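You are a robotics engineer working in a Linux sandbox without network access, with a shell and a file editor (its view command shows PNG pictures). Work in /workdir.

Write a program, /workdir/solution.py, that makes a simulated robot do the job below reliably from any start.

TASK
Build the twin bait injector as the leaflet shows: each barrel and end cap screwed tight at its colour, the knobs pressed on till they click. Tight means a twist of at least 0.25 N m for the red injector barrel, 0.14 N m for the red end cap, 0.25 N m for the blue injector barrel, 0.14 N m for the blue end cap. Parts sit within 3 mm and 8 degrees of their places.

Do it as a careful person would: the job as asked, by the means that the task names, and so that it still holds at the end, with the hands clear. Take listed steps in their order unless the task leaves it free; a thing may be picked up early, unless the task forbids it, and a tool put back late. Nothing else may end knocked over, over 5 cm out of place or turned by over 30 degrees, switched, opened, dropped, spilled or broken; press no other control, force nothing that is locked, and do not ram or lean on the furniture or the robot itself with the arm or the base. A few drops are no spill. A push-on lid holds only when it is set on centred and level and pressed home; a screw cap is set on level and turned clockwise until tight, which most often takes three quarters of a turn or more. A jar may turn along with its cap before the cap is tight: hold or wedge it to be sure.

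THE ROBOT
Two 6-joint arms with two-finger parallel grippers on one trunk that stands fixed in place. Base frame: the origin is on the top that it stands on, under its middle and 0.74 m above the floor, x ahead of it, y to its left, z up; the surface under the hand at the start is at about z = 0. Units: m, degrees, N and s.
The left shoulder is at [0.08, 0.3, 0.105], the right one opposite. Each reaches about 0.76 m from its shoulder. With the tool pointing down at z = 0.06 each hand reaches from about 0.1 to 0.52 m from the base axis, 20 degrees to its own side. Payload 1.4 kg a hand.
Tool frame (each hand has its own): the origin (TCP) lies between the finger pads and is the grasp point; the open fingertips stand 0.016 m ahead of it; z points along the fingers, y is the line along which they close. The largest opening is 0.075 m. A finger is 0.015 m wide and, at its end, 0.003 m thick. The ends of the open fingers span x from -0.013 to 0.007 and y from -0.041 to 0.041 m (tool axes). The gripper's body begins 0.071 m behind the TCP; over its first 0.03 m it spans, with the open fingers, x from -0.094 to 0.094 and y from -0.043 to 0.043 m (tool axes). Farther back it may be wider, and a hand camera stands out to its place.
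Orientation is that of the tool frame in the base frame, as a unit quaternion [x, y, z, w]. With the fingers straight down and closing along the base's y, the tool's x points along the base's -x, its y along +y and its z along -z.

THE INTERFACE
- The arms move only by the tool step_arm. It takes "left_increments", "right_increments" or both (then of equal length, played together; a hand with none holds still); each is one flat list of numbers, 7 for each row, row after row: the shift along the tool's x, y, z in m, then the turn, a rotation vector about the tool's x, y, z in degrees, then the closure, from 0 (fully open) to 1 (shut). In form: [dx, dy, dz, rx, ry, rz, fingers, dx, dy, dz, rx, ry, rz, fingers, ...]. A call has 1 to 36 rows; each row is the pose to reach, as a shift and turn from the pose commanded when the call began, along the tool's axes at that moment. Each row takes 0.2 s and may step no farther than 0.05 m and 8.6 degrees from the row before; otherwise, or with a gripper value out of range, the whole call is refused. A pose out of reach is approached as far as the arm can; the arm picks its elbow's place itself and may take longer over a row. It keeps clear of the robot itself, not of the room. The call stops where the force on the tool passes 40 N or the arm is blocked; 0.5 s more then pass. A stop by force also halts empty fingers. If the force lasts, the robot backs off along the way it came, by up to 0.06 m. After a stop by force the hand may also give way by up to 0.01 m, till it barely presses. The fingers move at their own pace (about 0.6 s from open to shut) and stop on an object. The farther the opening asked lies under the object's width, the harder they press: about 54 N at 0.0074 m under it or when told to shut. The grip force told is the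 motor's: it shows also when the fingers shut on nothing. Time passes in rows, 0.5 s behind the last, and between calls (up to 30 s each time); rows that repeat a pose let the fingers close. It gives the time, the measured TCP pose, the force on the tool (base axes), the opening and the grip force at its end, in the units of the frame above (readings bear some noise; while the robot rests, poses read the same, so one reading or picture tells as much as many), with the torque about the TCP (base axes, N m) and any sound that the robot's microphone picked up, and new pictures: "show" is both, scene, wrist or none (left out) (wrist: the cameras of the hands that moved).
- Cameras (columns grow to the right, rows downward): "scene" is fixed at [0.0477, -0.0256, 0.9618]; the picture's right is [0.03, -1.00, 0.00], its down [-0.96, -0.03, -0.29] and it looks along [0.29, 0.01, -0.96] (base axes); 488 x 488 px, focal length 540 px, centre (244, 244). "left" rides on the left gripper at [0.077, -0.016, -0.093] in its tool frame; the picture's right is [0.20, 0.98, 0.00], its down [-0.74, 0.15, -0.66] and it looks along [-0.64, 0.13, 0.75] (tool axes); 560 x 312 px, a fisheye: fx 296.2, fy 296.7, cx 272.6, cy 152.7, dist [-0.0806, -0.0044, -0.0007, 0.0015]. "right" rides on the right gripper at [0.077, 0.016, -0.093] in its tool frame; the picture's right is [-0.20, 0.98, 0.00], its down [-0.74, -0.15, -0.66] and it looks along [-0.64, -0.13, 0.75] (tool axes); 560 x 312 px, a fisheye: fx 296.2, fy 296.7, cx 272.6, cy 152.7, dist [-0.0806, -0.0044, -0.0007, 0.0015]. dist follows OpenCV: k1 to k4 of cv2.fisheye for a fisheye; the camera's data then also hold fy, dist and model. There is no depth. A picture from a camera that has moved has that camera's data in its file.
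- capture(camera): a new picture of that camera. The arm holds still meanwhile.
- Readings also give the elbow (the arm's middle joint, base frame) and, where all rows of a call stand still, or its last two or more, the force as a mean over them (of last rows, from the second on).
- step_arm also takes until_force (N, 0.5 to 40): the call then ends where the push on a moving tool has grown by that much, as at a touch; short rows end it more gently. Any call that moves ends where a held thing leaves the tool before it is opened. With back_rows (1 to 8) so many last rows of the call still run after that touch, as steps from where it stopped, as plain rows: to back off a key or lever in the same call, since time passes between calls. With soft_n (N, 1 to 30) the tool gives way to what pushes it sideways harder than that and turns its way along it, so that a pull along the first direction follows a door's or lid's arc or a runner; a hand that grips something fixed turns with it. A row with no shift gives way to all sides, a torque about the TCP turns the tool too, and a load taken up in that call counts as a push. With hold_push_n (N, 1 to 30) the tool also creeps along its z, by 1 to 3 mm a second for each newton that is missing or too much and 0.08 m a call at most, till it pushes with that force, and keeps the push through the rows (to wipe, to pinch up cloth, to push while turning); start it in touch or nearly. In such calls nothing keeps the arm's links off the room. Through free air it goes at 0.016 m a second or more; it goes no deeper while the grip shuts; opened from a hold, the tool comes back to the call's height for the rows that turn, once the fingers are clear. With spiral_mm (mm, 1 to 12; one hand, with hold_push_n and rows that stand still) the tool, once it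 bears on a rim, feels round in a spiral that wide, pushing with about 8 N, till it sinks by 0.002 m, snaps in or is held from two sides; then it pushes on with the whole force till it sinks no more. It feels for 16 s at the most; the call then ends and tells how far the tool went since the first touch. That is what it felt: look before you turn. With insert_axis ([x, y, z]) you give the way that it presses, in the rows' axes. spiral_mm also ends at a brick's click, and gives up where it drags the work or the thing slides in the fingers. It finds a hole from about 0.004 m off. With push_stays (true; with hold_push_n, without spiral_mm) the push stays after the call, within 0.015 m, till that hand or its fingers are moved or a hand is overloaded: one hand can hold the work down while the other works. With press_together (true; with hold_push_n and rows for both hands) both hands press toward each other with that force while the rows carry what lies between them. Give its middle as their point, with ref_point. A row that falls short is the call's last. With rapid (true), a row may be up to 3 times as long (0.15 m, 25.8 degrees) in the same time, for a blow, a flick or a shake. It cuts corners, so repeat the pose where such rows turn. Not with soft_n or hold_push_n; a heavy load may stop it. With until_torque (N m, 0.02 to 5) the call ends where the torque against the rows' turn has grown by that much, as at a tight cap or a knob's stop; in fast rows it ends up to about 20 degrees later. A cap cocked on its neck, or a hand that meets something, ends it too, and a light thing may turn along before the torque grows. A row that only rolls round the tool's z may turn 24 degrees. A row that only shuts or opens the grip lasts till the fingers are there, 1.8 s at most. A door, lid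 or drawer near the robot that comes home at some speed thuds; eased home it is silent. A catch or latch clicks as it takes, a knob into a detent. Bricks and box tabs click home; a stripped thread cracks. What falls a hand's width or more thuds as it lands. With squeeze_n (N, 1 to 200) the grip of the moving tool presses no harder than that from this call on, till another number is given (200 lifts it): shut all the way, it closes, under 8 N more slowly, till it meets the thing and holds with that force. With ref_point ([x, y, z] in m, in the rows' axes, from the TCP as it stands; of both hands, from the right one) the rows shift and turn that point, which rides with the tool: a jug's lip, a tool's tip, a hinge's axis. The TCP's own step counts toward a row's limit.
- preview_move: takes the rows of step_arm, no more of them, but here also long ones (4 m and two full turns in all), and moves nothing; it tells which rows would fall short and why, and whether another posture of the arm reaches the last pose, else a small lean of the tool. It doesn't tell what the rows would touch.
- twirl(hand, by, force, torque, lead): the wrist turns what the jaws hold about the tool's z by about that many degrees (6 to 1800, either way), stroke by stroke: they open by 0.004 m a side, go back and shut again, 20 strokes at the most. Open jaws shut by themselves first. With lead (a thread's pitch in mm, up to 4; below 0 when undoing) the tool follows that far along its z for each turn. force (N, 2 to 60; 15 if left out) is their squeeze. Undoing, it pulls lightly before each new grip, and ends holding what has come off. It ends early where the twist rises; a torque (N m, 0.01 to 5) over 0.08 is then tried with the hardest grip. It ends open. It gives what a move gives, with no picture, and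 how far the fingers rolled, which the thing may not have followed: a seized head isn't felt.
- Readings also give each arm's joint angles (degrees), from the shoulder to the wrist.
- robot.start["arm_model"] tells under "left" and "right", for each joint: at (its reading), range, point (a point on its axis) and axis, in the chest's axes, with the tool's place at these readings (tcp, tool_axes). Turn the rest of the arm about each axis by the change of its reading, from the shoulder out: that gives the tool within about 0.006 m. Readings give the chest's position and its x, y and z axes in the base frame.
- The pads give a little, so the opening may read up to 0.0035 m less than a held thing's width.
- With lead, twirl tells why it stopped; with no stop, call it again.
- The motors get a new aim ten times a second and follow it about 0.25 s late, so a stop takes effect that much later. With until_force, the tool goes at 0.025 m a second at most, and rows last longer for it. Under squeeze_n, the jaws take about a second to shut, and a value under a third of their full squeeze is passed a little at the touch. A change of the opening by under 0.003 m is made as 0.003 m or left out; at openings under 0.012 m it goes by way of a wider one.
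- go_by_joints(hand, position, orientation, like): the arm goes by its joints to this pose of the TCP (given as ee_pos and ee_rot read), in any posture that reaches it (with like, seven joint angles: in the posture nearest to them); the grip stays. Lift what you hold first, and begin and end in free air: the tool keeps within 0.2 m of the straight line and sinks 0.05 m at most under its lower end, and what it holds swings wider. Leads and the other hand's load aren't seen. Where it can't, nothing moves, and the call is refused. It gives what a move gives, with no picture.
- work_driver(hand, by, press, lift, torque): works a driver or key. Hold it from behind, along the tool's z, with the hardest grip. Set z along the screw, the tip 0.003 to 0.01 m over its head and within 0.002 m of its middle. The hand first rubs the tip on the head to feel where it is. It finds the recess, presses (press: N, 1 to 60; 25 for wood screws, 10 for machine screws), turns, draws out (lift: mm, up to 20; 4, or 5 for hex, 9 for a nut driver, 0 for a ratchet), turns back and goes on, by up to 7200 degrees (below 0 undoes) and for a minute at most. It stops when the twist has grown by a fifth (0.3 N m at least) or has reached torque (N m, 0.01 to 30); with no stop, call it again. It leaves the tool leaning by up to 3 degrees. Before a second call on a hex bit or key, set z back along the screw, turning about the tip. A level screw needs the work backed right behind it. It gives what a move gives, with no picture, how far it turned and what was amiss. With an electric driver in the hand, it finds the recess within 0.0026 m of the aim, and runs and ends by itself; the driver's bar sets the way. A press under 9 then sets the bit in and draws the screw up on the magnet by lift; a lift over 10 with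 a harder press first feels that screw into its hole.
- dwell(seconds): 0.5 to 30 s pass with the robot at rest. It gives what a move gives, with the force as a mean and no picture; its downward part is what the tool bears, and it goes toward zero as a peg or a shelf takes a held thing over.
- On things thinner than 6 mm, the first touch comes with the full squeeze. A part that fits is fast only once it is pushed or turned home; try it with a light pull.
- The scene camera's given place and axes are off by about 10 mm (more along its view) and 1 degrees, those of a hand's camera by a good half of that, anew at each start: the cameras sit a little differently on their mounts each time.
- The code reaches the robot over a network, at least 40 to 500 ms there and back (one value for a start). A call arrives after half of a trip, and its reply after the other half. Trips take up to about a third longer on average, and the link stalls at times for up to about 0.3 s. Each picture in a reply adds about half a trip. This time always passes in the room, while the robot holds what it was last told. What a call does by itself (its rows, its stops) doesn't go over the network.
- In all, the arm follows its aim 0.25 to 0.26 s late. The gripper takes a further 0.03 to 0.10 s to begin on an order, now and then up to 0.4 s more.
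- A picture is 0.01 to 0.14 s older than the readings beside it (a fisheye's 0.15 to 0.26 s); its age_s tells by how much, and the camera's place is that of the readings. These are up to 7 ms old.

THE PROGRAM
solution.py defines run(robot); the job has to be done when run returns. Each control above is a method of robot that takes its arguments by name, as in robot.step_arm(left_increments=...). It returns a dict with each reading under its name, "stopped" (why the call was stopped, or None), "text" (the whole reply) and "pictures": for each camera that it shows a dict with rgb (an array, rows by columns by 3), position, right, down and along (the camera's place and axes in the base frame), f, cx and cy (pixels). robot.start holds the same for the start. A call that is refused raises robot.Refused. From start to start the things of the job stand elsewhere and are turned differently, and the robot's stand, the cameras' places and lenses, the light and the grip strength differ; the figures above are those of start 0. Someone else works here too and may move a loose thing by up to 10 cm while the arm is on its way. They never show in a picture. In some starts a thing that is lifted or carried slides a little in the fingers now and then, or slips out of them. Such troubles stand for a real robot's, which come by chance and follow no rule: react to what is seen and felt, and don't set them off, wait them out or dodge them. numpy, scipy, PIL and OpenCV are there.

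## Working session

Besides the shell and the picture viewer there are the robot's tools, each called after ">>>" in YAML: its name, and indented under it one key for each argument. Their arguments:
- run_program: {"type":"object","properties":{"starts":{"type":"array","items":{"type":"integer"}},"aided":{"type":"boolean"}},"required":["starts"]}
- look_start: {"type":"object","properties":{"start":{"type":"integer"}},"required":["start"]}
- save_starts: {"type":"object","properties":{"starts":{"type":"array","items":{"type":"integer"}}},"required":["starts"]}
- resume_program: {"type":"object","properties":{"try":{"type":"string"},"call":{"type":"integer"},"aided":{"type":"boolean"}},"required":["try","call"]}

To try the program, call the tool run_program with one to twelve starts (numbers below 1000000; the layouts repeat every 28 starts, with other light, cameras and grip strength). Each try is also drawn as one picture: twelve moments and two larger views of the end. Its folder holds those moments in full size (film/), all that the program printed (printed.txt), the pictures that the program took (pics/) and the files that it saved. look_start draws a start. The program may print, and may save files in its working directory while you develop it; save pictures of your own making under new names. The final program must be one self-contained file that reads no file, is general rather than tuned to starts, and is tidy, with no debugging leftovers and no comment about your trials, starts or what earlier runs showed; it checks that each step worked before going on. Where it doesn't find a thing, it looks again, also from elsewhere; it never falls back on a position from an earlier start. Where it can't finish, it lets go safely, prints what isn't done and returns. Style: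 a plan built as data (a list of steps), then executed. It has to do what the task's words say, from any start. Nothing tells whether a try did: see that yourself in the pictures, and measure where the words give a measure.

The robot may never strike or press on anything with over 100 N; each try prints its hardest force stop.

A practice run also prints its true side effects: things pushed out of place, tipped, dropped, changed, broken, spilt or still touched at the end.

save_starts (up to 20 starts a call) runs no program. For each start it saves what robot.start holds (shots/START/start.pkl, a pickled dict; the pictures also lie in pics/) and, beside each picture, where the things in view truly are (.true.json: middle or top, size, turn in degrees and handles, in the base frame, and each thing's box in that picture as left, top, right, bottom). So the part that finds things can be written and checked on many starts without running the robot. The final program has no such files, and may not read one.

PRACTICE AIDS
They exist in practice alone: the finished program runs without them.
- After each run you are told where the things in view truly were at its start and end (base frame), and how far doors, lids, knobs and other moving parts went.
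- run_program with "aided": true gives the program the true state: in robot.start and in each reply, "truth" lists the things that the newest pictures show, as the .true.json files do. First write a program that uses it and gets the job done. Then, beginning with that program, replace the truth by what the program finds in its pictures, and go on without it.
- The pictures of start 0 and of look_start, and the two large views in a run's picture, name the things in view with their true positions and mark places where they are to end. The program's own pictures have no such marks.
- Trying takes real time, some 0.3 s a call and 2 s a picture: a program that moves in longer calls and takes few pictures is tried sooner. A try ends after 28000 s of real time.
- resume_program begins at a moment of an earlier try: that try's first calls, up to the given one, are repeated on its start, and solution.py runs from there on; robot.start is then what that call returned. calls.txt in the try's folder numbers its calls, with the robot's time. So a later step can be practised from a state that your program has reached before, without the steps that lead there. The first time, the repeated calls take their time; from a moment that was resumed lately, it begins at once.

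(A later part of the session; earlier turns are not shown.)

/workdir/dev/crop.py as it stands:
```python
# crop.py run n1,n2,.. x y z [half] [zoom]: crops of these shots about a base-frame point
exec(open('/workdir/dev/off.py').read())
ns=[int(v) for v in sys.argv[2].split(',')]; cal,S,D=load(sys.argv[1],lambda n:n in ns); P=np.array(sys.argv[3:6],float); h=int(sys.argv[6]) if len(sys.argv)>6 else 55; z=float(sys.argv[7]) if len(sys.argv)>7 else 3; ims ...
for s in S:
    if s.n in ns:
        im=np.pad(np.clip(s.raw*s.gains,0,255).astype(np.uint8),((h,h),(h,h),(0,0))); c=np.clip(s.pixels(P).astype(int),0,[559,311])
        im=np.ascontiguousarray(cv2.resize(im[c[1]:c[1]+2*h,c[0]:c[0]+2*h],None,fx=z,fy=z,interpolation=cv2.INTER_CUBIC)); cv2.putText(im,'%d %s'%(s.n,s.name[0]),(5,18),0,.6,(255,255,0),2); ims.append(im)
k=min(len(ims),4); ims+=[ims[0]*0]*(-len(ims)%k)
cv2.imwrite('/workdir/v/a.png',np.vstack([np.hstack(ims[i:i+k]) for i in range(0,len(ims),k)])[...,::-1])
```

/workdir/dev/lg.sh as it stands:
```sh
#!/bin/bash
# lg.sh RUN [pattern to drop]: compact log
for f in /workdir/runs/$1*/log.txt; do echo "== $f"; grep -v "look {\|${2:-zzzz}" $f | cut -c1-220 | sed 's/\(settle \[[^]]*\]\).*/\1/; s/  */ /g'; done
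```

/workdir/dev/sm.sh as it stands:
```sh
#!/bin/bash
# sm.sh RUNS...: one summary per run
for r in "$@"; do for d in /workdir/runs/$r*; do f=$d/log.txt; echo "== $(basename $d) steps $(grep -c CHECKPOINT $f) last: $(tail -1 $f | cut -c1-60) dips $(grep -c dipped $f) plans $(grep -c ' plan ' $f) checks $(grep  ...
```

>>> run_program:
  starts: [85,88,90,91,94,95,96,98,99,101,102,104]
  aided: true

```text
start 85: the program ran to its end; ended at 2557 s after 1057 calls; force stops 0; side effects: none; picture: runs/067_start85/film.png
truly, at the start (base frame, m): blending block middle [0.33, 0.043, 0.024], turned -82.0 degrees; nozzle insert middle [0.24, 0.418, 0.01], turned 76.0 degrees; seal ring middle [0.321, 0.368, 0.023], turned -90.0 degrees; plunger rod middle [0.444, 0.292, 0.067], turned -90.0 degrees; barrel brace middle [0.264, 0.33, 0.024], turned -90.0 degrees; nozzle insert middle [0.234, -0.094, 0.01], turned 145.0 degrees; seal ring middle [0.301, -0.236, 0.023], turned -92.0 degrees; plunger rod middle [0.427, -0.165, 0.067], turned -92.0 degrees; link bar middle [0.246, -0.195, 0.024], turned -92.0 degrees; red injector barrel middle [0.528, 0.374, 0.019], turned -13.0 degrees; red end cap middle [0.374, 0.411, 0.018], turned 81.0 degrees; push knob middle [0.428, 0.23, 0.011], turned 169.0 degrees; blue injector barrel middle [0.42, -0.34, 0.019], turned -103.0 degrees; blue end cap middle [0.362, -0.238, 0.02], turned -92.0 degrees; push knob middle [0.351, -0.148, 0.023], turned 4.0 degrees; injector parts board middle [0.356, 0.33, 0.012], turned -90.0 degrees
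truly, at the end (base frame, m): blending block middle [0.222, 0.041, 0.024], turned -90.0 degrees; seal ring middle [0.223, 0.075, 0.036], turned -171.0 degrees; plunger rod middle [0.223, 0.075, 0.112], turned -153.0 degrees; barrel brace middle [0.222, 0.041, 0.084], turned 90.0 degrees; seal ring middle [0.222, 0.007, 0.036], turned -1.0 degrees; plunger rod middle [0.222, 0.007, 0.112], turned -47.0 degrees; link bar middle [0.222, 0.041, 0.153], turned -90.0 degrees; red injector barrel middle [0.222, 0.075, 0.08], turned -71.0 degrees; red end cap middle [0.222, 0.075, 0.121], turned -80.0 degrees; push knob middle [0.223, 0.075, 0.168], turned -177.0 degrees; blue injector barrel middle [0.222, 0.007, 0.08], turned 108.0 degrees; blue end cap middle [0.222, 0.007, 0.121], turned -39.0 degrees; push knob middle [0.222, 0.007, 0.168], turned -61.0 degrees; injector parts board middle [0.356, 0.33, 0.012], turned -90.0 degrees; blue t-shirt middle [0.353, 0.587, 0.027], its own corners (two of the hem, then the upper outer ends) [[0.388, 0.7, 0.003], [0.297, 0.592, 0.002], [0.312, 0.577, 0.014], [0.429, 0.626, 0.001]], the middle of its top edge [0.325, 0.524, 0.005], 20% lying open; injector parts board middle [0.338, -0.199, 0.012], turned -92.0 degrees
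fit knob at blue: the knob at blue was not found
The injector is built.

start 88: the program ran to its end; ended at 2076 s after 980 calls; force stops 0; side effects: none; picture: runs/067_start88/film.png
truly, at the start (base frame, m): blending block middle [0.336, -0.161, 0.024], turned -97.0 degrees; nozzle insert middle [0.352, 0.136, 0.022], turned -166.0 degrees; seal ring middle [0.311, 0.165, 0.023], turned -91.0 degrees; plunger rod middle [0.432, 0.087, 0.067], turned -91.0 degrees; barrel brace middle [0.253, 0.129, 0.024], turned -91.0 degrees; nozzle insert middle [0.321, -0.286, 0.01], turned -151.0 degrees; seal ring middle [0.339, -0.463, 0.023], turned -80.0 degrees; plunger rod middle [0.447, -0.367, 0.067], turned -80.0 degrees; link bar middle [0.276, -0.436, 0.024], turned -80.0 degrees; red injector barrel middle [0.424, 0.254, 0.019], turned 49.0 degrees; red end cap middle [0.322, 0.226, 0.008], turned -58.0 degrees; push knob middle [0.4, 0.14, 0.023], turned -169.0 degrees; blue injector barrel middle [0.46, -0.442, 0.055], turned -80.0 degrees; blue end cap middle [0.399, -0.452, 0.02], turned -80.0 degrees; push knob middle [0.369, -0.393, 0.023], turned 55.0 degrees; blue t-shirt middle [0.354, 0.387, 0.03], its own corners (two of the hem, then the upper outer ends) [[0.388, 0.5, 0.003], [0.296, 0.392, 0.002], [0.311, 0.378, 0.014], [0.429, 0.426, 0.001]], the middle of its top edge [0.325, 0.324, 0.005], 19% lying open
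truly, at the end (base frame, m): blending block middle [0.205, -0.043, 0.024], turned -91.0 degrees; seal ring middle [0.206, -0.008, 0.036], turned -88.0 degrees; plunger rod middle [0.206, -0.009, 0.112], turned -122.0 degrees; barrel brace middle [0.205, -0.042, 0.084], turned -91.0 degrees; seal ring middle [0.205, -0.077, 0.036], turned 18.0 degrees; plunger rod middle [0.205, -0.076, 0.112], turned -22.0 degrees; link bar middle [0.205, -0.043, 0.153], turned 89.0 degrees; red injector barrel middle [0.206, -0.009, 0.08], turned 61.0 degrees; red end cap middle [0.206, -0.009, 0.121], turned 177.0 degrees; push knob middle [0.206, -0.009, 0.168], turned 141.0 degrees; blue injector barrel middle [0.205, -0.077, 0.08], turned 125.0 degrees; blue end cap middle [0.205, -0.077, 0.121], turned -2.0 degrees; push knob middle [0.205, -0.076, 0.168], turned 84.0 degrees; blue t-shirt middle [0.354, 0.387, 0.03], its own corners (two of the hem, then the upper outer ends) [[0.388, 0.5, 0.003], [0.296, 0.392, 0.002], [0.311, 0.379, 0.014], [0.429, 0.426, 0.001]], the middle of its top edge [0.325, 0.324, 0.005], 19% lying open; injector parts board middle [0.367, -0.419, 0.012], turned -80.0 degrees; leaflet middle [0.617, -0.196, 0.133], turned -93.0 degrees
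The injector is built.

start 90: the program ran to its end; ended at 2722 s after 1069 calls; force stops 0; side effects: none; picture: runs/067_start90/film.png
truly, at the start (base frame, m): blending block middle [0.405, 0.052, 0.024], turned 142.0 degrees; nozzle insert middle [0.334, 0.314, 0.022], turned 174.0 degrees; seal ring middle [0.321, 0.366, 0.023], turned -85.0 degrees; plunger rod middle [0.45, 0.3, 0.067], turned -85.0 degrees; barrel brace middle [0.267, 0.323, 0.024], turned -85.0 degrees; nozzle insert middle [0.227, -0.094, 0.01], turned 87.0 degrees; seal ring middle [0.28, -0.267, 0.023], turned -86.0 degrees; plunger rod middle [0.397, -0.183, 0.067], turned -86.0 degrees; link bar middle [0.22, -0.233, 0.024], turned -86.0 degrees; red injector barrel middle [0.501, 0.499, 0.019], turned -101.0 degrees; red end cap middle [0.382, 0.37, 0.02], turned -85.0 degrees; push knob middle [0.385, 0.211, 0.011], turned -96.0 degrees; blue injector barrel middle [0.412, -0.293, 0.031], turned 165.0 degrees; blue end cap middle [0.341, -0.263, 0.02], turned -86.0 degrees; push knob middle [0.423, -0.086, 0.011], turned 34.0 degrees; injector parts board middle [0.359, 0.331, 0.012], turned -85.0 degrees
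truly, at the end (base frame, m): blending block middle [0.206, 0.043, 0.024], turned 91.0 degrees; barrel brace middle [0.206, 0.044, 0.084], turned -89.0 degrees; link bar middle [0.206, 0.043, 0.153], turned -89.0 degrees; red injector barrel middle [0.207, 0.009, 0.08], turned 115.0 degrees; red end cap middle [0.207, 0.009, 0.121], turned 139.0 degrees; push knob middle [0.207, 0.009, 0.168], turned -67.0 degrees; blue injector barrel middle [0.206, 0.077, 0.08], turned -83.0 degrees; blue end cap middle [0.206, 0.077, 0.121], turned -19.0 degrees; push knob middle [0.206, 0.078, 0.168], turned 85.0 degrees; injector parts board middle [0.359, 0.33, 0.012], turned -85.0 degrees; blue t-shirt middle [0.354, 0.587, 0.03], its own corners (two of the hem, then the upper outer ends) [[0.388, 0.7, 0.003], [0.296, 0.592, 0.002], [0.311, 0.578, 0.014], [0.429, 0.626, 0.001]], the middle of its top edge [0.325, 0.524, 0.005], 19% lying open; injector parts board middle [0.312, -0.227, 0.012], turned -86.0 degrees; leaflet middle [0.623, 0.102, 0.133], turned -89.0 degrees
fit red cap: stopped in row 5 (left hand): the held thing left the tool; the commanded pose is now the measured one
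The injector is built.

start 91: the program ran to its end; ended at 2354 s after 984 calls; force stops 0; side effects: none; picture: runs/067_start91/film.png
truly, at the start (base frame, m): blending block middle [0.375, -0.001, 0.024], turned -172.0 degrees; nozzle insert middle [0.334, 0.216, 0.022], turned 136.0 degrees; seal ring middle [0.332, 0.263, 0.023], turned -93.0 degrees; plunger rod middle [0.451, 0.181, 0.067], turned -93.0 degrees; barrel brace middle [0.273, 0.229, 0.024], turned -93.0 degrees; nozzle insert middle [0.334, -0.392, 0.01], turned -157.0 degrees; seal ring middle [0.278, -0.303, 0.023], turned -94.0 degrees; plunger rod middle [0.406, -0.235, 0.067], turned -94.0 degrees; link bar middle [0.224, -0.261, 0.024], turned -94.0 degrees; red injector barrel middle [0.455, 0.327, 0.023], turned 29.0 degrees; red end cap middle [0.32, 0.322, 0.008], turned -18.0 degrees; push knob middle [0.393, 0.148, 0.023], turned -105.0 degrees; blue injector barrel middle [0.401, -0.311, 0.055], turned -94.0 degrees; blue end cap middle [0.339, -0.307, 0.02], turned -94.0 degrees; push knob middle [0.313, -0.174, 0.012], turned 16.0 degrees; injector parts board middle [0.365, 0.223, 0.012], turned -93.0 degrees
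truly, at the end (base frame, m): blending block middle [0.217, 0.004, 0.024], turned -90.0 degrees; seal ring middle [0.216, 0.039, 0.036], turned -152.0 degrees; plunger rod middle [0.217, 0.038, 0.112], turned -136.0 degrees; barrel brace middle [0.217, 0.005, 0.084], turned -90.0 degrees; seal ring middle [0.217, -0.03, 0.036], turned 8.0 degrees; plunger rod middle [0.217, -0.029, 0.112], turned -48.0 degrees; link bar middle [0.217, 0.004, 0.153], turned -90.0 degrees; red injector barrel middle [0.217, 0.038, 0.08], turned 98.0 degrees; red end cap middle [0.217, 0.038, 0.121], turned -150.0 degrees; push knob middle [0.217, 0.039, 0.168], turned -140.0 degrees; blue injector barrel middle [0.217, -0.03, 0.08], turned -98.0 degrees; blue end cap middle [0.217, -0.03, 0.121], turned -32.0 degrees; push knob middle [0.217, -0.03, 0.168], turned 53.0 degrees; blue t-shirt middle [0.354, 0.487, 0.03], its own corners (two of the hem, then the upper outer ends) [[0.388, 0.6, 0.003], [0.296, 0.492, 0.002], [0.311, 0.478, 0.014], [0.429, 0.526, 0.001]], the middle of its top edge [0.325, 0.424, 0.005], 19% lying open; injector parts board middle [0.316, -0.267, 0.012], turned -94.0 degrees; injector parts board middle [0.365, 0.224, 0.012], turned -93.0 degrees
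fit red barrel: the left arm fell short
The injector is built.

start 94: the program ran to its end; ended at 2569 s after 1144 calls; force stops 0; side effects: none; picture: runs/067_start94/film.png
truly, at the start (base frame, m): blending block middle [0.387, 0.015, 0.024], turned 149.0 degrees; nozzle insert middle [0.244, 0.126, 0.01], turned 132.0 degrees; seal ring middle [0.351, 0.318, 0.023], turned -94.0 degrees; plunger rod middle [0.469, 0.234, 0.067], turned -94.0 degrees; barrel brace middle [0.291, 0.284, 0.024], turned -94.0 degrees; nozzle insert middle [0.274, -0.232, 0.022], turned -13.0 degrees; seal ring middle [0.259, -0.342, 0.023], turned -86.0 degrees; plunger rod middle [0.377, -0.258, 0.067], turned -86.0 degrees; link bar middle [0.2, -0.307, 0.024], turned -86.0 degrees; red injector barrel middle [0.474, 0.31, 0.055], turned -94.0 degrees; red end cap middle [0.412, 0.314, 0.02], turned -94.0 degrees; push knob middle [0.415, 0.188, 0.011], turned 116.0 degrees; blue injector barrel middle [0.418, -0.498, 0.019], turned -99.0 degrees; blue end cap middle [0.32, -0.338, 0.02], turned -86.0 degrees; push knob middle [0.392, -0.187, 0.011], turned -75.0 degrees; injector parts board middle [0.383, 0.278, 0.012], turned -94.0 degrees
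truly, at the end (base frame, m): blending block middle [0.213, -0.009, 0.024], turned -91.0 degrees; seal ring middle [0.213, 0.025, 0.036], turned -126.0 degrees; plunger rod middle [0.213, 0.025, 0.112], turned -174.0 degrees; barrel brace middle [0.213, -0.009, 0.084], turned -91.0 degrees; seal ring middle [0.212, -0.043, 0.036], turned 12.0 degrees; plunger rod middle [0.212, -0.044, 0.112], turned -57.0 degrees; link bar middle [0.212, -0.01, 0.153], turned -91.0 degrees; red injector barrel middle [0.213, 0.025, 0.08], turned 112.0 degrees; red end cap middle [0.213, 0.025, 0.121], turned -164.0 degrees; push knob middle [0.213, 0.025, 0.168], turned 150.0 degrees; blue injector barrel middle [0.212, -0.043, 0.08], turned 21.0 degrees; blue end cap middle [0.212, -0.043, 0.121], turned -17.0 degrees; push knob middle [0.212, -0.044, 0.168], turned -63.0 degrees; blue t-shirt middle [0.354, 0.487, 0.03], its own corners (two of the hem, then the upper outer ends) [[0.388, 0.6, 0.003], [0.296, 0.492, 0.002], [0.311, 0.478, 0.014], [0.429, 0.526, 0.001]], the middle of its top edge [0.325, 0.424, 0.005], 19% lying open; injector parts board middle [0.383, 0.278, 0.012], turned -94.0 degrees; injector parts board middle [0.292, -0.302, 0.012], turned -86.0 degrees
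fit rod at red: stopped in row 5 (left hand): the held thing left the tool; the commanded pose is now the measured one
The injector is built.

start 95: the program ran to its end; ended at 1765 s after 719 calls; force stops 0; side effects: none; picture: runs/067_start95/film.png
truly, at the start (base frame, m): blending block middle [0.294, 0.01, 0.024], turned -134.0 degrees; nozzle insert middle [0.461, 0.17, 0.01], turned 137.0 degrees; seal ring middle [0.326, 0.282, 0.023], turned -83.0 degrees; plunger rod middle [0.457, 0.222, 0.067], turned -83.0 degrees; barrel brace middle [0.274, 0.238, 0.024], turned -83.0 degrees; nozzle insert middle [0.306, -0.382, 0.01], turned 121.0 degrees; seal ring middle [0.347, -0.296, 0.023], turned -96.0 degrees; plunger rod middle [0.477, -0.233, 0.067], turned -96.0 degrees; link bar middle [0.294, -0.253, 0.024], turned -96.0 degrees; red injector barrel middle [0.572, 0.316, 0.019], turned -166.0 degrees; red end cap middle [0.386, 0.29, 0.02], turned -83.0 degrees; push knob middle [0.363, 0.132, 0.011], turned -5.0 degrees; blue injector barrel middle [0.469, -0.308, 0.055], turned -96.0 degrees; blue end cap middle [0.408, -0.302, 0.02], turned -96.0 degrees; push knob middle [0.408, -0.19, 0.023], turned 82.0 degrees; injector parts board middle [0.365, 0.249, 0.012], turned -83.0 degrees
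truly, at the end (base frame, m): blending block middle [0.214, -0.003, 0.024], turned -89.0 degrees; nozzle insert middle [0.214, 0.031, 0.048], turned 156.0 degrees; seal ring middle [0.218, 0.03, 0.049], turned -74.0 degrees; plunger rod middle [0.284, -0.496, 0.055], turned -109.0 degrees; barrel brace middle [0.274, 0.237, 0.024], turned -83.0 degrees; nozzle insert middle [0.214, -0.037, 0.048], turned -165.0 degrees; seal ring middle [0.347, -0.296, 0.023], turned -96.0 degrees; plunger rod middle [0.477, -0.233, 0.067], turned -96.0 degrees; link bar middle [0.294, -0.253, 0.024], turned -96.0 degrees; red injector barrel middle [0.572, 0.316, 0.019], turned -166.0 degrees; red end cap middle [0.386, 0.29, 0.02], turned -83.0 degrees; push knob middle [0.363, 0.132, 0.011], turned -5.0 degrees; blue injector barrel middle [0.469, -0.308, 0.055], turned -96.0 degrees; blue end cap middle [0.408, -0.302, 0.02], turned -96.0 degrees; blue t-shirt middle [0.354, 0.487, 0.03], its own corners (two of the hem, then the upper outer ends) [[0.388, 0.6, 0.003], [0.296, 0.492, 0.002], [0.311, 0.478, 0.014], [0.429, 0.526, 0.001]], the middle of its top edge [0.325, 0.424, 0.005], 19% lying open; injector parts board middle [0.385, -0.262, 0.012], turned -96.0 degrees
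fit ring at red: the ring at red does not sit in its place
fit ring at red: the ring at red could not be taken the right way
fit ring at red: no grip was found for the ring at red
fit ring at red: no grip was found for the ring at red
fit ring at red: no grip was found for the ring at red
fit ring at red: no grip was found for the ring at red
Not done: fit ring at red; fit ring at blue; fit red barrel; screw red barrel; fit blue barrel; screw blue barrel; fit brace; fit rod at red; fit rod at blue; fit red cap; screw red cap; fit blue cap; screw blue cap; fit link; fit knob at red; fit knob at blue; clear hands

start 96: the program ran to its end; ended at 2369 s after 1036 calls; force stops 0; side effects: none; picture: runs/067_start96/film.png
truly, at the start (base frame, m): blending block middle [0.29, 0.018, 0.024], turned 92.0 degrees; nozzle insert middle [0.256, 0.137, 0.008], turned -164.0 degrees; seal ring middle [0.313, 0.266, 0.023], turned -88.0 degrees; plunger rod middle [0.439, 0.195, 0.067], turned -88.0 degrees; barrel brace middle [0.257, 0.226, 0.024], turned -88.0 degrees; nozzle insert middle [0.393, -0.42, 0.008], turned -174.0 degrees; seal ring middle [0.333, -0.311, 0.023], turned -97.0 degrees; plunger rod middle [0.465, -0.251, 0.067], turned -97.0 degrees; link bar middle [0.282, -0.266, 0.024], turned -97.0 degrees; red injector barrel middle [0.449, 0.3, 0.031], turned -138.0 degrees; red end cap middle [0.391, 0.317, 0.016], turned -99.0 degrees; push knob middle [0.355, 0.168, 0.023], turned 146.0 degrees; blue injector barrel middle [0.455, -0.327, 0.055], turned -97.0 degrees; blue end cap middle [0.394, -0.319, 0.02], turned -97.0 degrees; push knob middle [0.338, -0.2, 0.023], turned 142.0 degrees; injector parts board middle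 [0.373, -0.278, 0.012], turned -97.0 degrees
truly, at the end (base frame, m): blending block middle [0.213, -0.01, 0.024], turned 91.0 degrees; seal ring middle [0.213, -0.044, 0.036], turned -170.0 degrees; plunger rod middle [0.213, -0.044, 0.112], turned -145.0 degrees; barrel brace middle [0.212, -0.009, 0.084], turned -89.0 degrees; seal ring middle [0.212, 0.025, 0.036], turned -8.0 degrees; plunger rod middle [0.212, 0.024, 0.112], turned -39.0 degrees; link bar middle [0.212, -0.011, 0.153], turned -89.0 degrees; red injector barrel middle [0.213, -0.044, 0.08], turned -132.0 degrees; red end cap middle [0.213, -0.044, 0.121], turned 85.0 degrees; push knob middle [0.213, -0.044, 0.168], turned 68.0 degrees; blue injector barrel middle [0.212, 0.024, 0.08], turned -70.0 degrees; blue end cap middle [0.212, 0.024, 0.121], turned -9.0 degrees; push knob middle [0.212, 0.024, 0.168], turned 140.0 degrees; blue t-shirt middle [0.354, 0.487, 0.03], its own corners (two of the hem, then the upper outer ends) [[0.388, 0.6, 0.003], [0.296, 0.492, 0.002], [0.311, 0.478, 0.014], [0.429, 0.526, 0.001]], the middle of its top edge [0.325, 0.424, 0.005], 19% lying open; injector parts board middle [0.373, -0.278, 0.012], turned -97.0 degrees; injector parts board middle [0.35, 0.23, 0.012], turned -88.0 degrees
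The injector is built.

start 98: the program ran to its end; ended at 2276 s after 937 calls; force stops 0; side effects: none; picture: runs/067_start98/film.png
truly, at the start (base frame, m): blending block middle [0.367, -0.057, 0.024], turned -148.0 degrees; nozzle insert middle [0.394, 0.225, 0.01], turned -31.0 degrees; seal ring middle [0.336, 0.177, 0.023], turned -92.0 degrees; plunger rod middle [0.456, 0.097, 0.067], turned -92.0 degrees; barrel brace middle [0.277, 0.141, 0.024], turned -92.0 degrees; nozzle insert middle [0.252, -0.291, 0.01], turned 30.0 degrees; seal ring middle [0.279, -0.467, 0.023], turned -94.0 degrees; plunger rod middle [0.406, -0.399, 0.067], turned -94.0 degrees; link bar middle [0.224, -0.426, 0.024], turned -94.0 degrees; red injector barrel middle [0.455, 0.273, 0.019], turned 107.0 degrees; red end cap middle [0.397, 0.175, 0.02], turned -92.0 degrees; push knob middle [0.404, 0.11, 0.023], turned 47.0 degrees; blue injector barrel middle [0.402, -0.475, 0.055], turned -94.0 degrees; blue end cap middle [0.34, -0.471, 0.02], turned -94.0 degrees; push knob middle [0.303, -0.289, 0.011], turned -155.0 degrees; blue t-shirt middle [0.354, 0.387, 0.03], its own corners (two of the hem, then the upper outer ends) [[0.388, 0.5, 0.003], [0.296, 0.392, 0.002], [0.311, 0.378, 0.014], [0.429, 0.426, 0.001]], the middle of its top edge [0.325, 0.324, 0.005], 19% lying open
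truly, at the end (base frame, m): blending block middle [0.216, -0.05, 0.024], turned -90.0 degrees; seal ring middle [0.217, -0.017, 0.036], turned -132.0 degrees; plunger rod middle [0.217, -0.016, 0.112], turned -126.0 degrees; barrel brace middle [0.216, -0.05, 0.084], turned -90.0 degrees; seal ring middle [0.216, -0.084, 0.036], turned 1.0 degrees; plunger rod middle [0.216, -0.084, 0.112], turned -23.0 degrees; link bar middle [0.216, -0.051, 0.153], turned 89.0 degrees; red injector barrel middle [0.217, -0.016, 0.08], turned 10.0 degrees; red end cap middle [0.217, -0.016, 0.121], turned -120.0 degrees; push knob middle [0.217, -0.016, 0.168], turned 38.0 degrees; blue injector barrel middle [0.216, -0.084, 0.08], turned -32.0 degrees; blue end cap middle [0.216, -0.084, 0.121], turned -6.0 degrees; push knob middle [0.216, -0.084, 0.168], turned -99.0 degrees; blue t-shirt middle [0.354, 0.387, 0.03], its own corners (two of the hem, then the upper outer ends) [[0.388, 0.5, 0.003], [0.296, 0.392, 0.002], [0.311, 0.378, 0.014], [0.429, 0.426, 0.001]], the middle of its top edge [0.325, 0.324, 0.005], 19% lying open; injector parts board middle [0.316, -0.432, 0.012], turned -94.0 degrees; leaflet middle [0.601, -0.167, 0.133], turned -90.0 degrees
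The injector is built.

start 99: the program ran to its end; ended at 2740 s after 1166 calls; force stops 0; side effects: none; picture: runs/067_start99/film.png
truly, at the start (base frame, m): blending block middle [0.387, -0.193, 0.024], turned 90.0 degrees; nozzle insert middle [0.358, 0.121, 0.022], turned -53.0 degrees; seal ring middle [0.334, 0.175, 0.023], turned -91.0 degrees; plunger rod middle [0.456, 0.097, 0.067], turned -91.0 degrees; barrel brace middle [0.277, 0.138, 0.024], turned -91.0 degrees; nozzle insert middle [0.365, -0.298, 0.008], turned -157.0 degrees; seal ring middle [0.314, -0.458, 0.023], turned -82.0 degrees; plunger rod middle [0.425, -0.365, 0.067], turned -82.0 degrees; link bar middle [0.252, -0.428, 0.024], turned -82.0 degrees; red injector barrel middle [0.457, 0.173, 0.055], turned -91.0 degrees; red end cap middle [0.395, 0.174, 0.02], turned -91.0 degrees; push knob middle [0.399, 0.033, 0.011], turned 29.0 degrees; blue injector barrel middle [0.551, -0.398, 0.019], turned -164.0 degrees; blue end cap middle [0.332, -0.523, 0.008], turned -32.0 degrees; push knob middle [0.363, -0.374, 0.023], turned -82.0 degrees; blue t-shirt middle [0.354, 0.387, 0.03], its own corners (two of the hem, then the upper outer ends) [[0.388, 0.5, 0.003], [0.296, 0.392, 0.002], [0.311, 0.378, 0.014], [0.429, 0.426, 0.001]], the middle of its top edge [0.325, 0.324, 0.005], 19% lying open
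truly, at the end (base frame, m): blending block middle [0.209, -0.037, 0.024], turned 91.0 degrees; seal ring middle [0.21, -0.071, 0.036], turned -169.0 degrees; plunger rod middle [0.21, -0.072, 0.112], turned -143.0 degrees; barrel brace middle [0.209, -0.037, 0.084], turned -89.0 degrees; seal ring middle [0.209, -0.004, 0.036], turned 2.0 degrees; plunger rod middle [0.209, -0.003, 0.112], turned -12.0 degrees; link bar middle [0.209, -0.037, 0.153], turned 91.0 degrees; red injector barrel middle [0.21, -0.071, 0.08], turned -151.0 degrees; red end cap middle [0.21, -0.071, 0.121], turned -133.0 degrees; push knob middle [0.21, -0.072, 0.168], turned 19.0 degrees; blue injector barrel middle [0.209, -0.003, 0.08], turned -102.0 degrees; blue end cap middle [0.209, -0.003, 0.121], turned 121.0 degrees; push knob middle [0.209, -0.003, 0.168], turned -7.0 degrees; blue t-shirt middle [0.354, 0.387, 0.03], its own corners (two of the hem, then the upper outer ends) [[0.388, 0.5, 0.003], [0.296, 0.392, 0.002], [0.311, 0.378, 0.014], [0.429, 0.426, 0.001]], the middle of its top edge [0.325, 0.324, 0.005], 19% lying open; injector parts board middle [0.343, -0.415, 0.012], turned -82.0 degrees; lure parts board middle [0.35, 0.67, 0.014], turned -90.0 degrees
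fit insert at red: the insert at red is not where it was
fit insert at red: the insert at red was not gripped
fit blue cap: the blue cap is not where it was
fit link: stopped in row 21 (right hand): the held thing left the tool; the commanded pose is now the measured one
The injector is built.

start 101: the program ran to its end; ended at 2554 s after 1047 calls; force stops 0; side effects: none; picture: runs/067_start101/film.png
truly, at the start (base frame, m): blending block middle [0.383, -0.102, 0.024], turned 38.0 degrees; nozzle insert middle [0.314, 0.052, 0.008], turned -177.0 degrees; seal ring middle [0.34, 0.217, 0.023], turned -104.0 degrees; plunger rod middle [0.442, 0.114, 0.067], turned -104.0 degrees; barrel brace middle [0.276, 0.193, 0.024], turned -104.0 degrees; nozzle insert middle [0.294, -0.251, 0.01], turned -104.0 degrees; seal ring middle [0.31, -0.382, 0.023], turned -90.0 degrees; plunger rod middle [0.434, -0.307, 0.067], turned -90.0 degrees; link bar middle [0.254, -0.344, 0.024], turned -90.0 degrees; red injector barrel middle [0.46, 0.187, 0.055], turned -104.0 degrees; red end cap middle [0.4, 0.202, 0.02], turned -104.0 degrees; push knob middle [0.366, 0.072, 0.012], turned -14.0 degrees; blue injector barrel middle [0.404, -0.462, 0.019], turned -138.0 degrees; blue end cap middle [0.341, -0.445, 0.008], turned -9.0 degrees; push knob middle [0.353, -0.305, 0.023], turned -150.0 degrees; injector parts board middle [0.346, -0.344, 0.012], turned -90.0 degrees
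truly, at the end (base frame, m): blending block middle [0.191, -0.007, 0.024], turned 91.0 degrees; seal ring middle [0.192, -0.041, 0.036], turned -145.0 degrees; plunger rod middle [0.192, -0.041, 0.112], turned -148.0 degrees; barrel brace middle [0.191, -0.006, 0.084], turned -89.0 degrees; seal ring middle [0.191, 0.027, 0.036], turned -16.0 degrees; plunger rod middle [0.19, 0.027, 0.112], turned -19.0 degrees; link bar middle [0.191, -0.007, 0.153], turned 91.0 degrees; red injector barrel middle [0.192, -0.041, 0.08], turned -11.0 degrees; red end cap middle [0.192, -0.041, 0.121], turned -168.0 degrees; push knob middle [0.192, -0.041, 0.168], turned -134.0 degrees; blue injector barrel middle [0.191, 0.027, 0.08], turned 103.0 degrees; blue end cap middle [0.191, 0.027, 0.121], turned 123.0 degrees; push knob middle [0.19, 0.027, 0.168], turned -83.0 degrees; blue t-shirt middle [0.354, 0.437, 0.03], its own corners (two of the hem, then the upper outer ends) [[0.388, 0.55, 0.003], [0.296, 0.442, 0.002], [0.311, 0.428, 0.014], [0.429, 0.476, 0.001]], the middle of its top edge [0.325, 0.374, 0.005], 19% lying open; injector parts board middle [0.346, -0.344, 0.012], turned -90.0 degrees; striped lure body middle [0.443, 0.69, 0.036], turned -90.0 degrees
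The injector is built.

start 102: the program ran to its end; ended at 2322 s after 957 calls; force stops 0; side effects: none; picture: runs/067_start102/film.png
truly, at the start (base frame, m): blending block middle [0.28, -0.079, 0.024], turned 138.0 degrees; nozzle insert middle [0.234, 0.331, 0.01], turned -5.0 degrees; seal ring middle [0.271, 0.268, 0.023], turned -90.0 degrees; plunger rod middle [0.394, 0.192, 0.067], turned -90.0 degrees; barrel brace middle [0.214, 0.23, 0.024], turned -90.0 degrees; nozzle insert middle [0.308, -0.213, 0.022], turned 122.0 degrees; seal ring middle [0.29, -0.307, 0.023], turned -96.0 degrees; plunger rod middle [0.421, -0.244, 0.067], turned -96.0 degrees; link bar middle [0.238, -0.263, 0.024], turned -96.0 degrees; red injector barrel middle [0.486, 0.182, 0.019], turned 126.0 degrees; red end cap middle [0.332, 0.268, 0.02], turned -90.0 degrees; push knob middle [0.303, 0.199, 0.023], turned -142.0 degrees; blue injector barrel middle [0.336, -0.39, 0.02], turned -160.0 degrees; blue end cap middle [0.289, -0.374, 0.008], turned 46.0 degrees; push knob middle [0.359, -0.237, 0.023], turned -96.0 degrees; injector parts board middle [0.329, -0.272, 0.012], turned -96.0 degrees
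truly, at the end (base frame, m): blending block middle [0.22, 0.004, 0.024], turned -89.0 degrees; seal ring middle [0.22, 0.038, 0.036], turned 171.0 degrees; plunger rod middle [0.22, 0.038, 0.112], turned -130.0 degrees; barrel brace middle [0.22, 0.004, 0.084], turned -89.0 degrees; seal ring middle [0.221, -0.03, 0.036], turned -23.0 degrees; plunger rod middle [0.221, -0.03, 0.112], turned -39.0 degrees; link bar middle [0.22, 0.003, 0.153], turned -89.0 degrees; red injector barrel middle [0.22, 0.038, 0.08], turned -166.0 degrees; red end cap middle [0.22, 0.038, 0.121], turned -130.0 degrees; push knob middle [0.22, 0.038, 0.168], turned -179.0 degrees; blue injector barrel middle [0.221, -0.03, 0.08], turned -42.0 degrees; blue end cap middle [0.221, -0.03, 0.121], turned -178.0 degrees; push knob middle [0.221, -0.03, 0.168], turned -50.0 degrees; blue t-shirt middle [0.304, 0.487, 0.03], its own corners (two of the hem, then the upper outer ends) [[0.338, 0.6, 0.003], [0.246, 0.492, 0.002], [0.261, 0.478, 0.014], [0.379, 0.526, 0.001]], the middle of its top edge [0.275, 0.424, 0.005], 19% lying open; injector parts board middle [0.329, -0.272, 0.012], turned -96.0 degrees; injector parts board middle [0.307, 0.23, 0.012], turned -90.0 degrees
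The injector is built.

start 104: the program ran to its end; ended at 2662 s after 1120 calls; force stops 0; side effects: none; picture: runs/067_start104/film.png
truly, at the start (base frame, m): blending block middle [0.312, -0.047, 0.024], turned 14.0 degrees; nozzle insert middle [0.392, 0.128, 0.01], turned -74.0 degrees; seal ring middle [0.321, 0.268, 0.023], turned -90.0 degrees; plunger rod middle [0.444, 0.192, 0.067], turned -90.0 degrees; barrel brace middle [0.264, 0.23, 0.024], turned -90.0 degrees; nozzle insert middle [0.247, -0.294, 0.02], turned 18.0 degrees; seal ring middle [0.245, -0.347, 0.023], turned -81.0 degrees; plunger rod middle [0.354, -0.252, 0.067], turned -81.0 degrees; link bar middle [0.182, -0.319, 0.024], turned -81.0 degrees; red injector barrel middle [0.47, 0.334, 0.019], turned 44.0 degrees; red end cap middle [0.406, 0.239, 0.02], turned -178.0 degrees; push knob middle [0.382, 0.192, 0.023], turned -90.0 degrees; blue injector barrel middle [0.366, -0.328, 0.055], turned -81.0 degrees; blue end cap middle [0.305, -0.337, 0.02], turned -81.0 degrees; push knob middle [0.272, -0.236, 0.023], turned 38.0 degrees; injector parts board middle [0.356, 0.23, 0.012], turned -90.0 degrees
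truly, at the end (base frame, m): blending block middle [0.216, -0.002, 0.024], turned -89.0 degrees; seal ring middle [0.216, 0.032, 0.036], turned -178.0 degrees; plunger rod middle [0.216, 0.032, 0.112], turned -127.0 degrees; barrel brace middle [0.216, -0.001, 0.084], turned -89.0 degrees; seal ring middle [0.217, -0.037, 0.036], turned 120.0 degrees; plunger rod middle [0.217, -0.036, 0.112], turned -25.0 degrees; link bar middle [0.216, -0.002, 0.153], turned -89.0 degrees; red injector barrel middle [0.216, 0.032, 0.08], turned -166.0 degrees; red end cap middle [0.216, 0.032, 0.121], turned 141.0 degrees; push knob middle [0.217, -0.036, 0.168], turned -139.0 degrees; blue injector barrel middle [0.217, -0.036, 0.08], turned -72.0 degrees; blue end cap middle [0.217, -0.036, 0.121], turned -9.0 degrees; push knob middle [0.216, 0.032, 0.168], turned 124.0 degrees; blue t-shirt middle [0.354, 0.487, 0.03], its own corners (two of the hem, then the upper outer ends) [[0.388, 0.6, 0.003], [0.296, 0.492, 0.002], [0.311, 0.478, 0.014], [0.429, 0.526, 0.001]], the middle of its top edge [0.325, 0.424, 0.005], 19% lying open; injector parts board middle [0.273, -0.304, 0.012], turned -81.0 degrees; injector parts board middle [0.355, 0.228, 0.012], turned -89.0 degrees
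fit link: the link could not be taken the right way
The injector is built.
```

```bash
cd /workdir; dev/sm.sh 067; dev/lg.sh 067_start95 "guides" | awk '$1>150' | head -70 | cut -c1-130
```

```text
== 067_start101 steps 21 last: 1047  2554  183 CHECKPOINT 1047 clear hands 247 dips 14 plans 18 checks 20
== 067_start102 steps 21 last:  957  2322  186 CHECKPOINT 957 clear hands 244 dips 14 plans 16 checks 24
== 067_start104 steps 21 last: 1120  2662  183 CHECKPOINT 1120 clear hands 247 dips 14 plans 22 checks 19
 954  2272  151 TROUBLE fit link Failure('the link could not be taken the right way') 
== 067_start85 steps 21 last: 1057  2557  195 CHECKPOINT 1057 clear hands 245 dips 14 plans 16 checks 18
 974  2368  181 TROUBLE fit knob at blue Failure('the knob at blue was not found') 
== 067_start88 steps 21 last:  980  2076  127 CHECKPOINT 980 clear hands 248 dips 15 plans 15 checks 20
== 067_start90 steps 21 last: 1069  2721  152 CHECKPOINT 1069 clear hands 244 dips 14 plans 20 checks 20
 588  1546  107 TROUBLE fit red cap Slip('stopped in row 5 (left hand): the held thing left the tool; the commanded pose is now the measured one') 
== 067_start91 steps 21 last:  984  2354  152 CHECKPOINT 984 clear hands 242 dips 15 plans 16 checks 20
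 227   562   81 TROUBLE fit red barrel Failure('the left arm fell short') 
== 067_start94 steps 21 last: 1144  2569  152 CHECKPOINT 1144 clear hands 242 dips 15 plans 17 checks 22
 543  1218   92 TROUBLE fit rod at red Slip('stopped in row 5 (left hand): the held thing left the tool; the commanded pose is now the measured one') 
== 067_start95 steps 4 last:  716  1754  166 TROUBLE fit ring at red NoWay('no grip was f dips 2 plans 3 checks 26
 154   376   60 TROUBLE fit ring at red Failure('the ring at red does not sit in its place') 
 406  1016  116 TROUBLE fit ring at red Failure('the ring at red could not be taken the right way') 
 489  1216  128 TROUBLE fit ring at red NoWay('no grip was found for the ring at red') 
 604  1484  150 TROUBLE fit ring at red NoWay('no grip was found for the ring at red') 
 659  1614  157 TROUBLE fit ring at red NoWay('no grip was found for the ring at red') 
 716  1754  166 TROUBLE fit ring at red NoWay('no grip was found for the ring at red') 
== 067_start96 steps 21 last: 1036  2369  168 CHECKPOINT 1036 clear hands 244 dips 14 plans 18 checks 22
== 067_start98 steps 21 last:  937  2276  123 CHECKPOINT 937 clear hands 244 dips 15 plans 16 checks 22
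== 067_start99 steps 21 last: 1166  2740  164 CHECKPOINT 1166 clear hands 214 dips 15 plans 20 checks 24
  69   176   39 TROUBLE fit insert at red Failure('the insert at red is not where it was') 
 125   300   45 TROUBLE fit insert at red Failure('the insert at red was not gripped') 
 846  2006  131 TROUBLE fit blue cap Failure('the blue cap is not where it was') 
 995  2371  141 TROUBLE fit link Slip('stopped in row 21 (right hand): the held thing left the tool; the commanded pose is now the measured one') 
== /workdir/runs/067_start95/log.txt
 151 368 59 check ring at red 0.42 [-0.69 0.98 0.62 10.17 12.09 1.39] ('T', [209, 29, 90], 6)
 154 376 60 TROUBLE fit ring at red Failure('the ring at red does not sit in its place') 
 197 470 63 seek ring at red 0.37 [207.94 25.17 48.59]
 197 470 64 seek blue barrel 0.71 [ 463.75 -315.41 11.98]
 197 470 66 seek blue cap 0.76 [ 401.53 -308.78 11.8 ]
 197 470 69 seek knob at blue 0.88 [ 403.06 -195.61 12.42]
 197 470 69 STEP fit ring at red
 201 485 71 check ring at red 0.42 [ 0.25 0.07 -0.67 -0.36 -1.63 -0. ] ('T', [211, 26, 49], 55)
 204 493 72 check ring at red 0.61 [ 0.87 -1.52 12.5 -5.7 40.98 0.05] ('T', [211, 26, 49], 55)
 210 514 73 settle [-0.13 -0.51 1.04]
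 211 517 73 settle [-0.54 -0.44 -0.18]
 212 520 73 settle [ 0.1 -0.52 0.21]
 213 524 73 settle [-0.51 0.04 0.08]
 214 527 73 settle [ 0.21 0.16 -0.34]
 215 529 73 levelled [ 0.37 -0.25 1.17]
 216 531 73 levelled [ 0.11 0.24 -2.3 ]
 217 534 74 levelled [-0.03 0.14 -2.44]
 219 537 74 pressed [-0.68 0.89 -9.84]
 220 540 74 pressed [ -0.45 -0.51 -10.11]
 221 542 74 pressed [ -1.02 -1.03 -10.16]
 224 545 75 check ring at red 0.46 [-0.17 -0.47 6.46 -4.78 4.07 -0.24] ('T', [214, 25, 49], 55)
 227 552 78 check ring at red 0.43 [ 0.03 0.76 12.57 -2.35 37.67 -0.08] ('T', [214, 25, 49], 55)
 233 572 79 settle [-1.1 0.32 -0.21]
 234 575 79 settle [ 0.21 0.41 -0.38]
 235 577 79 levelled [-0.06 -0.45 0.93]
 236 579 79 levelled [-0.17 0.13 -2.41]
 237 582 79 levelled [ 0.23 0.23 -2.49]
 239 586 79 pressed [-0.65 1.15 -9.35]
 240 588 79 pressed [-0.38 1.19 -9.62]
 241 590 80 pressed [-0.22 1.17 -9.67]
 244 593 81 check ring at red 0.39 [-1.13 0.65 2.99 1.13 8.51 -0.18] ('T', [218, 28, 49], 56)
 247 599 82 check ring at red 0.5 [ 1.1 1.95 12.96 -37.86 22.76 0.1 ] ('T', [218, 28, 49], 56)
 253 617 83 settle [-0.38 0.32 -0.02]
 254 619 83 levelled [-0.28 0.41 -0.4 ]
 255 621 83 levelled [-0.27 0.96 -2.36]
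 256 623 83 levelled [-0.23 1.01 -2.43]
 258 627 83 pressed [-0.61 1.39 -8.97]
 259 629 83 pressed [-0.69 1.31 -9.51]
 260 632 83 pressed [-0.61 1.26 -9.5 ]
 263 635 83 check ring at red 0.62 [ 1.96 3.11 14.68 -46.39 22.22 -0.09] ('T', [219, 29, 49], 56)
 266 639 84 check ring at red 0.6 [ 1.94 3. 14.74 -46.84 21.63 -0.08] ('T', [219, 29, 49], 56)
 267 645 85 make room rod at red 0.37
 271 654 86 inspect rod at red 2 0.76 0.35 [456.09 217.71 12.42] 0.18 -4.35
 273 662 87 take rod at red 0.77 [0. 0. 0.] [-1. 0.44 -0.29]
 275 670 87 settle [ 0.59 -0.37 1.91]
 276 673 88 settle [-0.02 -0.32 1.49]
 277 676 88 settle [-0.42 0.12 0.68]
 278 678 88 gripped 10.8 25.1 11.8 [ 0.3 0. -0.67 0. 0.07 0. ]
 280 682 88 held 0.78 [ 1.81 0.49 0.31 0.3 -0.89 0. ]
 283 687 88 held 0.77 [-0.48 -0.29 -0.36 0.02 1.19 -0.02]
 291 709 89 inspect ring at red 2 0.66 0 [213.16 27.33 48.5 ] 55.63 -23.6
 291 709 89 make room rod at red 0.8
 295 717 91 inspect rod at red 2 0.78 0.33 [330.94 48.01 0.1 ] 0.25 60.45
 297 722 92 take rod at red 0.79 [-0. 0. 0.] [ 0.15 0.35 -0.12]
 299 730 92 settle [ 0.65 -0.56 -0.13]
 300 732 92 gripped 10.8 25.0 11.8 [-0.94 0. 0.14 0. 0.12 0. ]
 302 735 92 held 0.76 [ 0.69 0.34 0.19 0.24 -0.25 0.01]
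 305 741 92 held 0.85 [ 0.42 -0.02 0.42 -0.04 -0.19 0.01]
 313 763 94 inspect ring at red 2 0.52 0 [212.94 26.61 48.29] 56.92 -25.05
 315 769 94 inspect ring at red 3 0.52 0 [213.04 26.86 48.06] 57.14 -24.53
 317 774 95 inspect ring at red 4 0.55 0 [213.16 26.91 48.4 ] 56.02 -23.88
 317 774 95 make room rod at red 0.8
 321 785 97 inspect rod at red 2 0.64 0.27 [331.34 47.12 0.78] 0.15 22.24
 323 793 99 take rod at red 0.78 [-0. 0. -0.] [-0.36 0.25 -0.18]
 325 801 99 settle [0.1 0.66 0.73]
 326 803 99 gripped 10.8 21.7 11.8 [-0.77 0. -0.72 0. 0.14 0. ]
 328 806 99 held 0.73 [ 0.81 -0.25 0.4 -0. -0.63 -0. ]
 331 813 99 held 0.81 [-0.71 0.65 0.37 0.01 0.04 0. ]
 339 836 101 inspect ring at red 2 0.49 -0.08 [213.16 26.76 47.97] 56.72 -23.67
```

```bash
cd /workdir; dev/lg.sh 067_start95 "guides" | awk '$1>118 && $1<152' | cut -c1-130; python3 dev/crop.py 067_start95 142,143,147,148,151,201,204,227 211 29 60 60 3
```

```text
 119 291 47 check insert at blue 0.85 [ 0.71 0.03 0.01 0.43 -0.77 -0.01] ('T', [214, -37, 48], 0)
 120 296 47 CHECKPOINT 120 fit insert at blue 238
 120 296 47 STEP fit ring at red
 125 309 48 inspect ring at red 2 0.84 0 [326.13 279.53 20.72] 0.18 39.48
 125 309 48 plan ring at red left 1.77 True [209.36 28.74 58.2 ] [ 0.5 -13.63 21.63 -0. -178.46 23.49]
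 127 314 48 take ring at red 0.77 [-0. 0. 0.] [-1.08 0.05 -0.1 ]
 129 319 48 settle [ 0.16 0.1 -0.21]
 131 323 48 gripped 6.0 11.0 6.6 [ 0. 0. 0. 0. -0. 19.99]
 134 328 49 held 0.81 [ 0.3 0.11 -1.78 2.44 0.37 -0.31]
 139 344 54 held 0.84 [-0.56 -0.43 0.19 0.02 -0.54 0.15]
 141 349 54 settle [ 0.34 1.03 -0.39]
 143 349 54 held 0.79 [ 0.46 0.44 -0.25 -0.02 0.43 -0.13]
 144 353 54 settle [ 0.4 0.13 -0.9 ]
 148 358 55 check ring at red 0.32 [ 0.74 0.46 -0.05 4.84 1.83 0. ] ('T', [209, 29, 90], 5)
 151 368 59 check ring at red 0.42 [-0.69 0.98 0.62 10.17 12.09 1.39] ('T', [209, 29, 90], 6)
```

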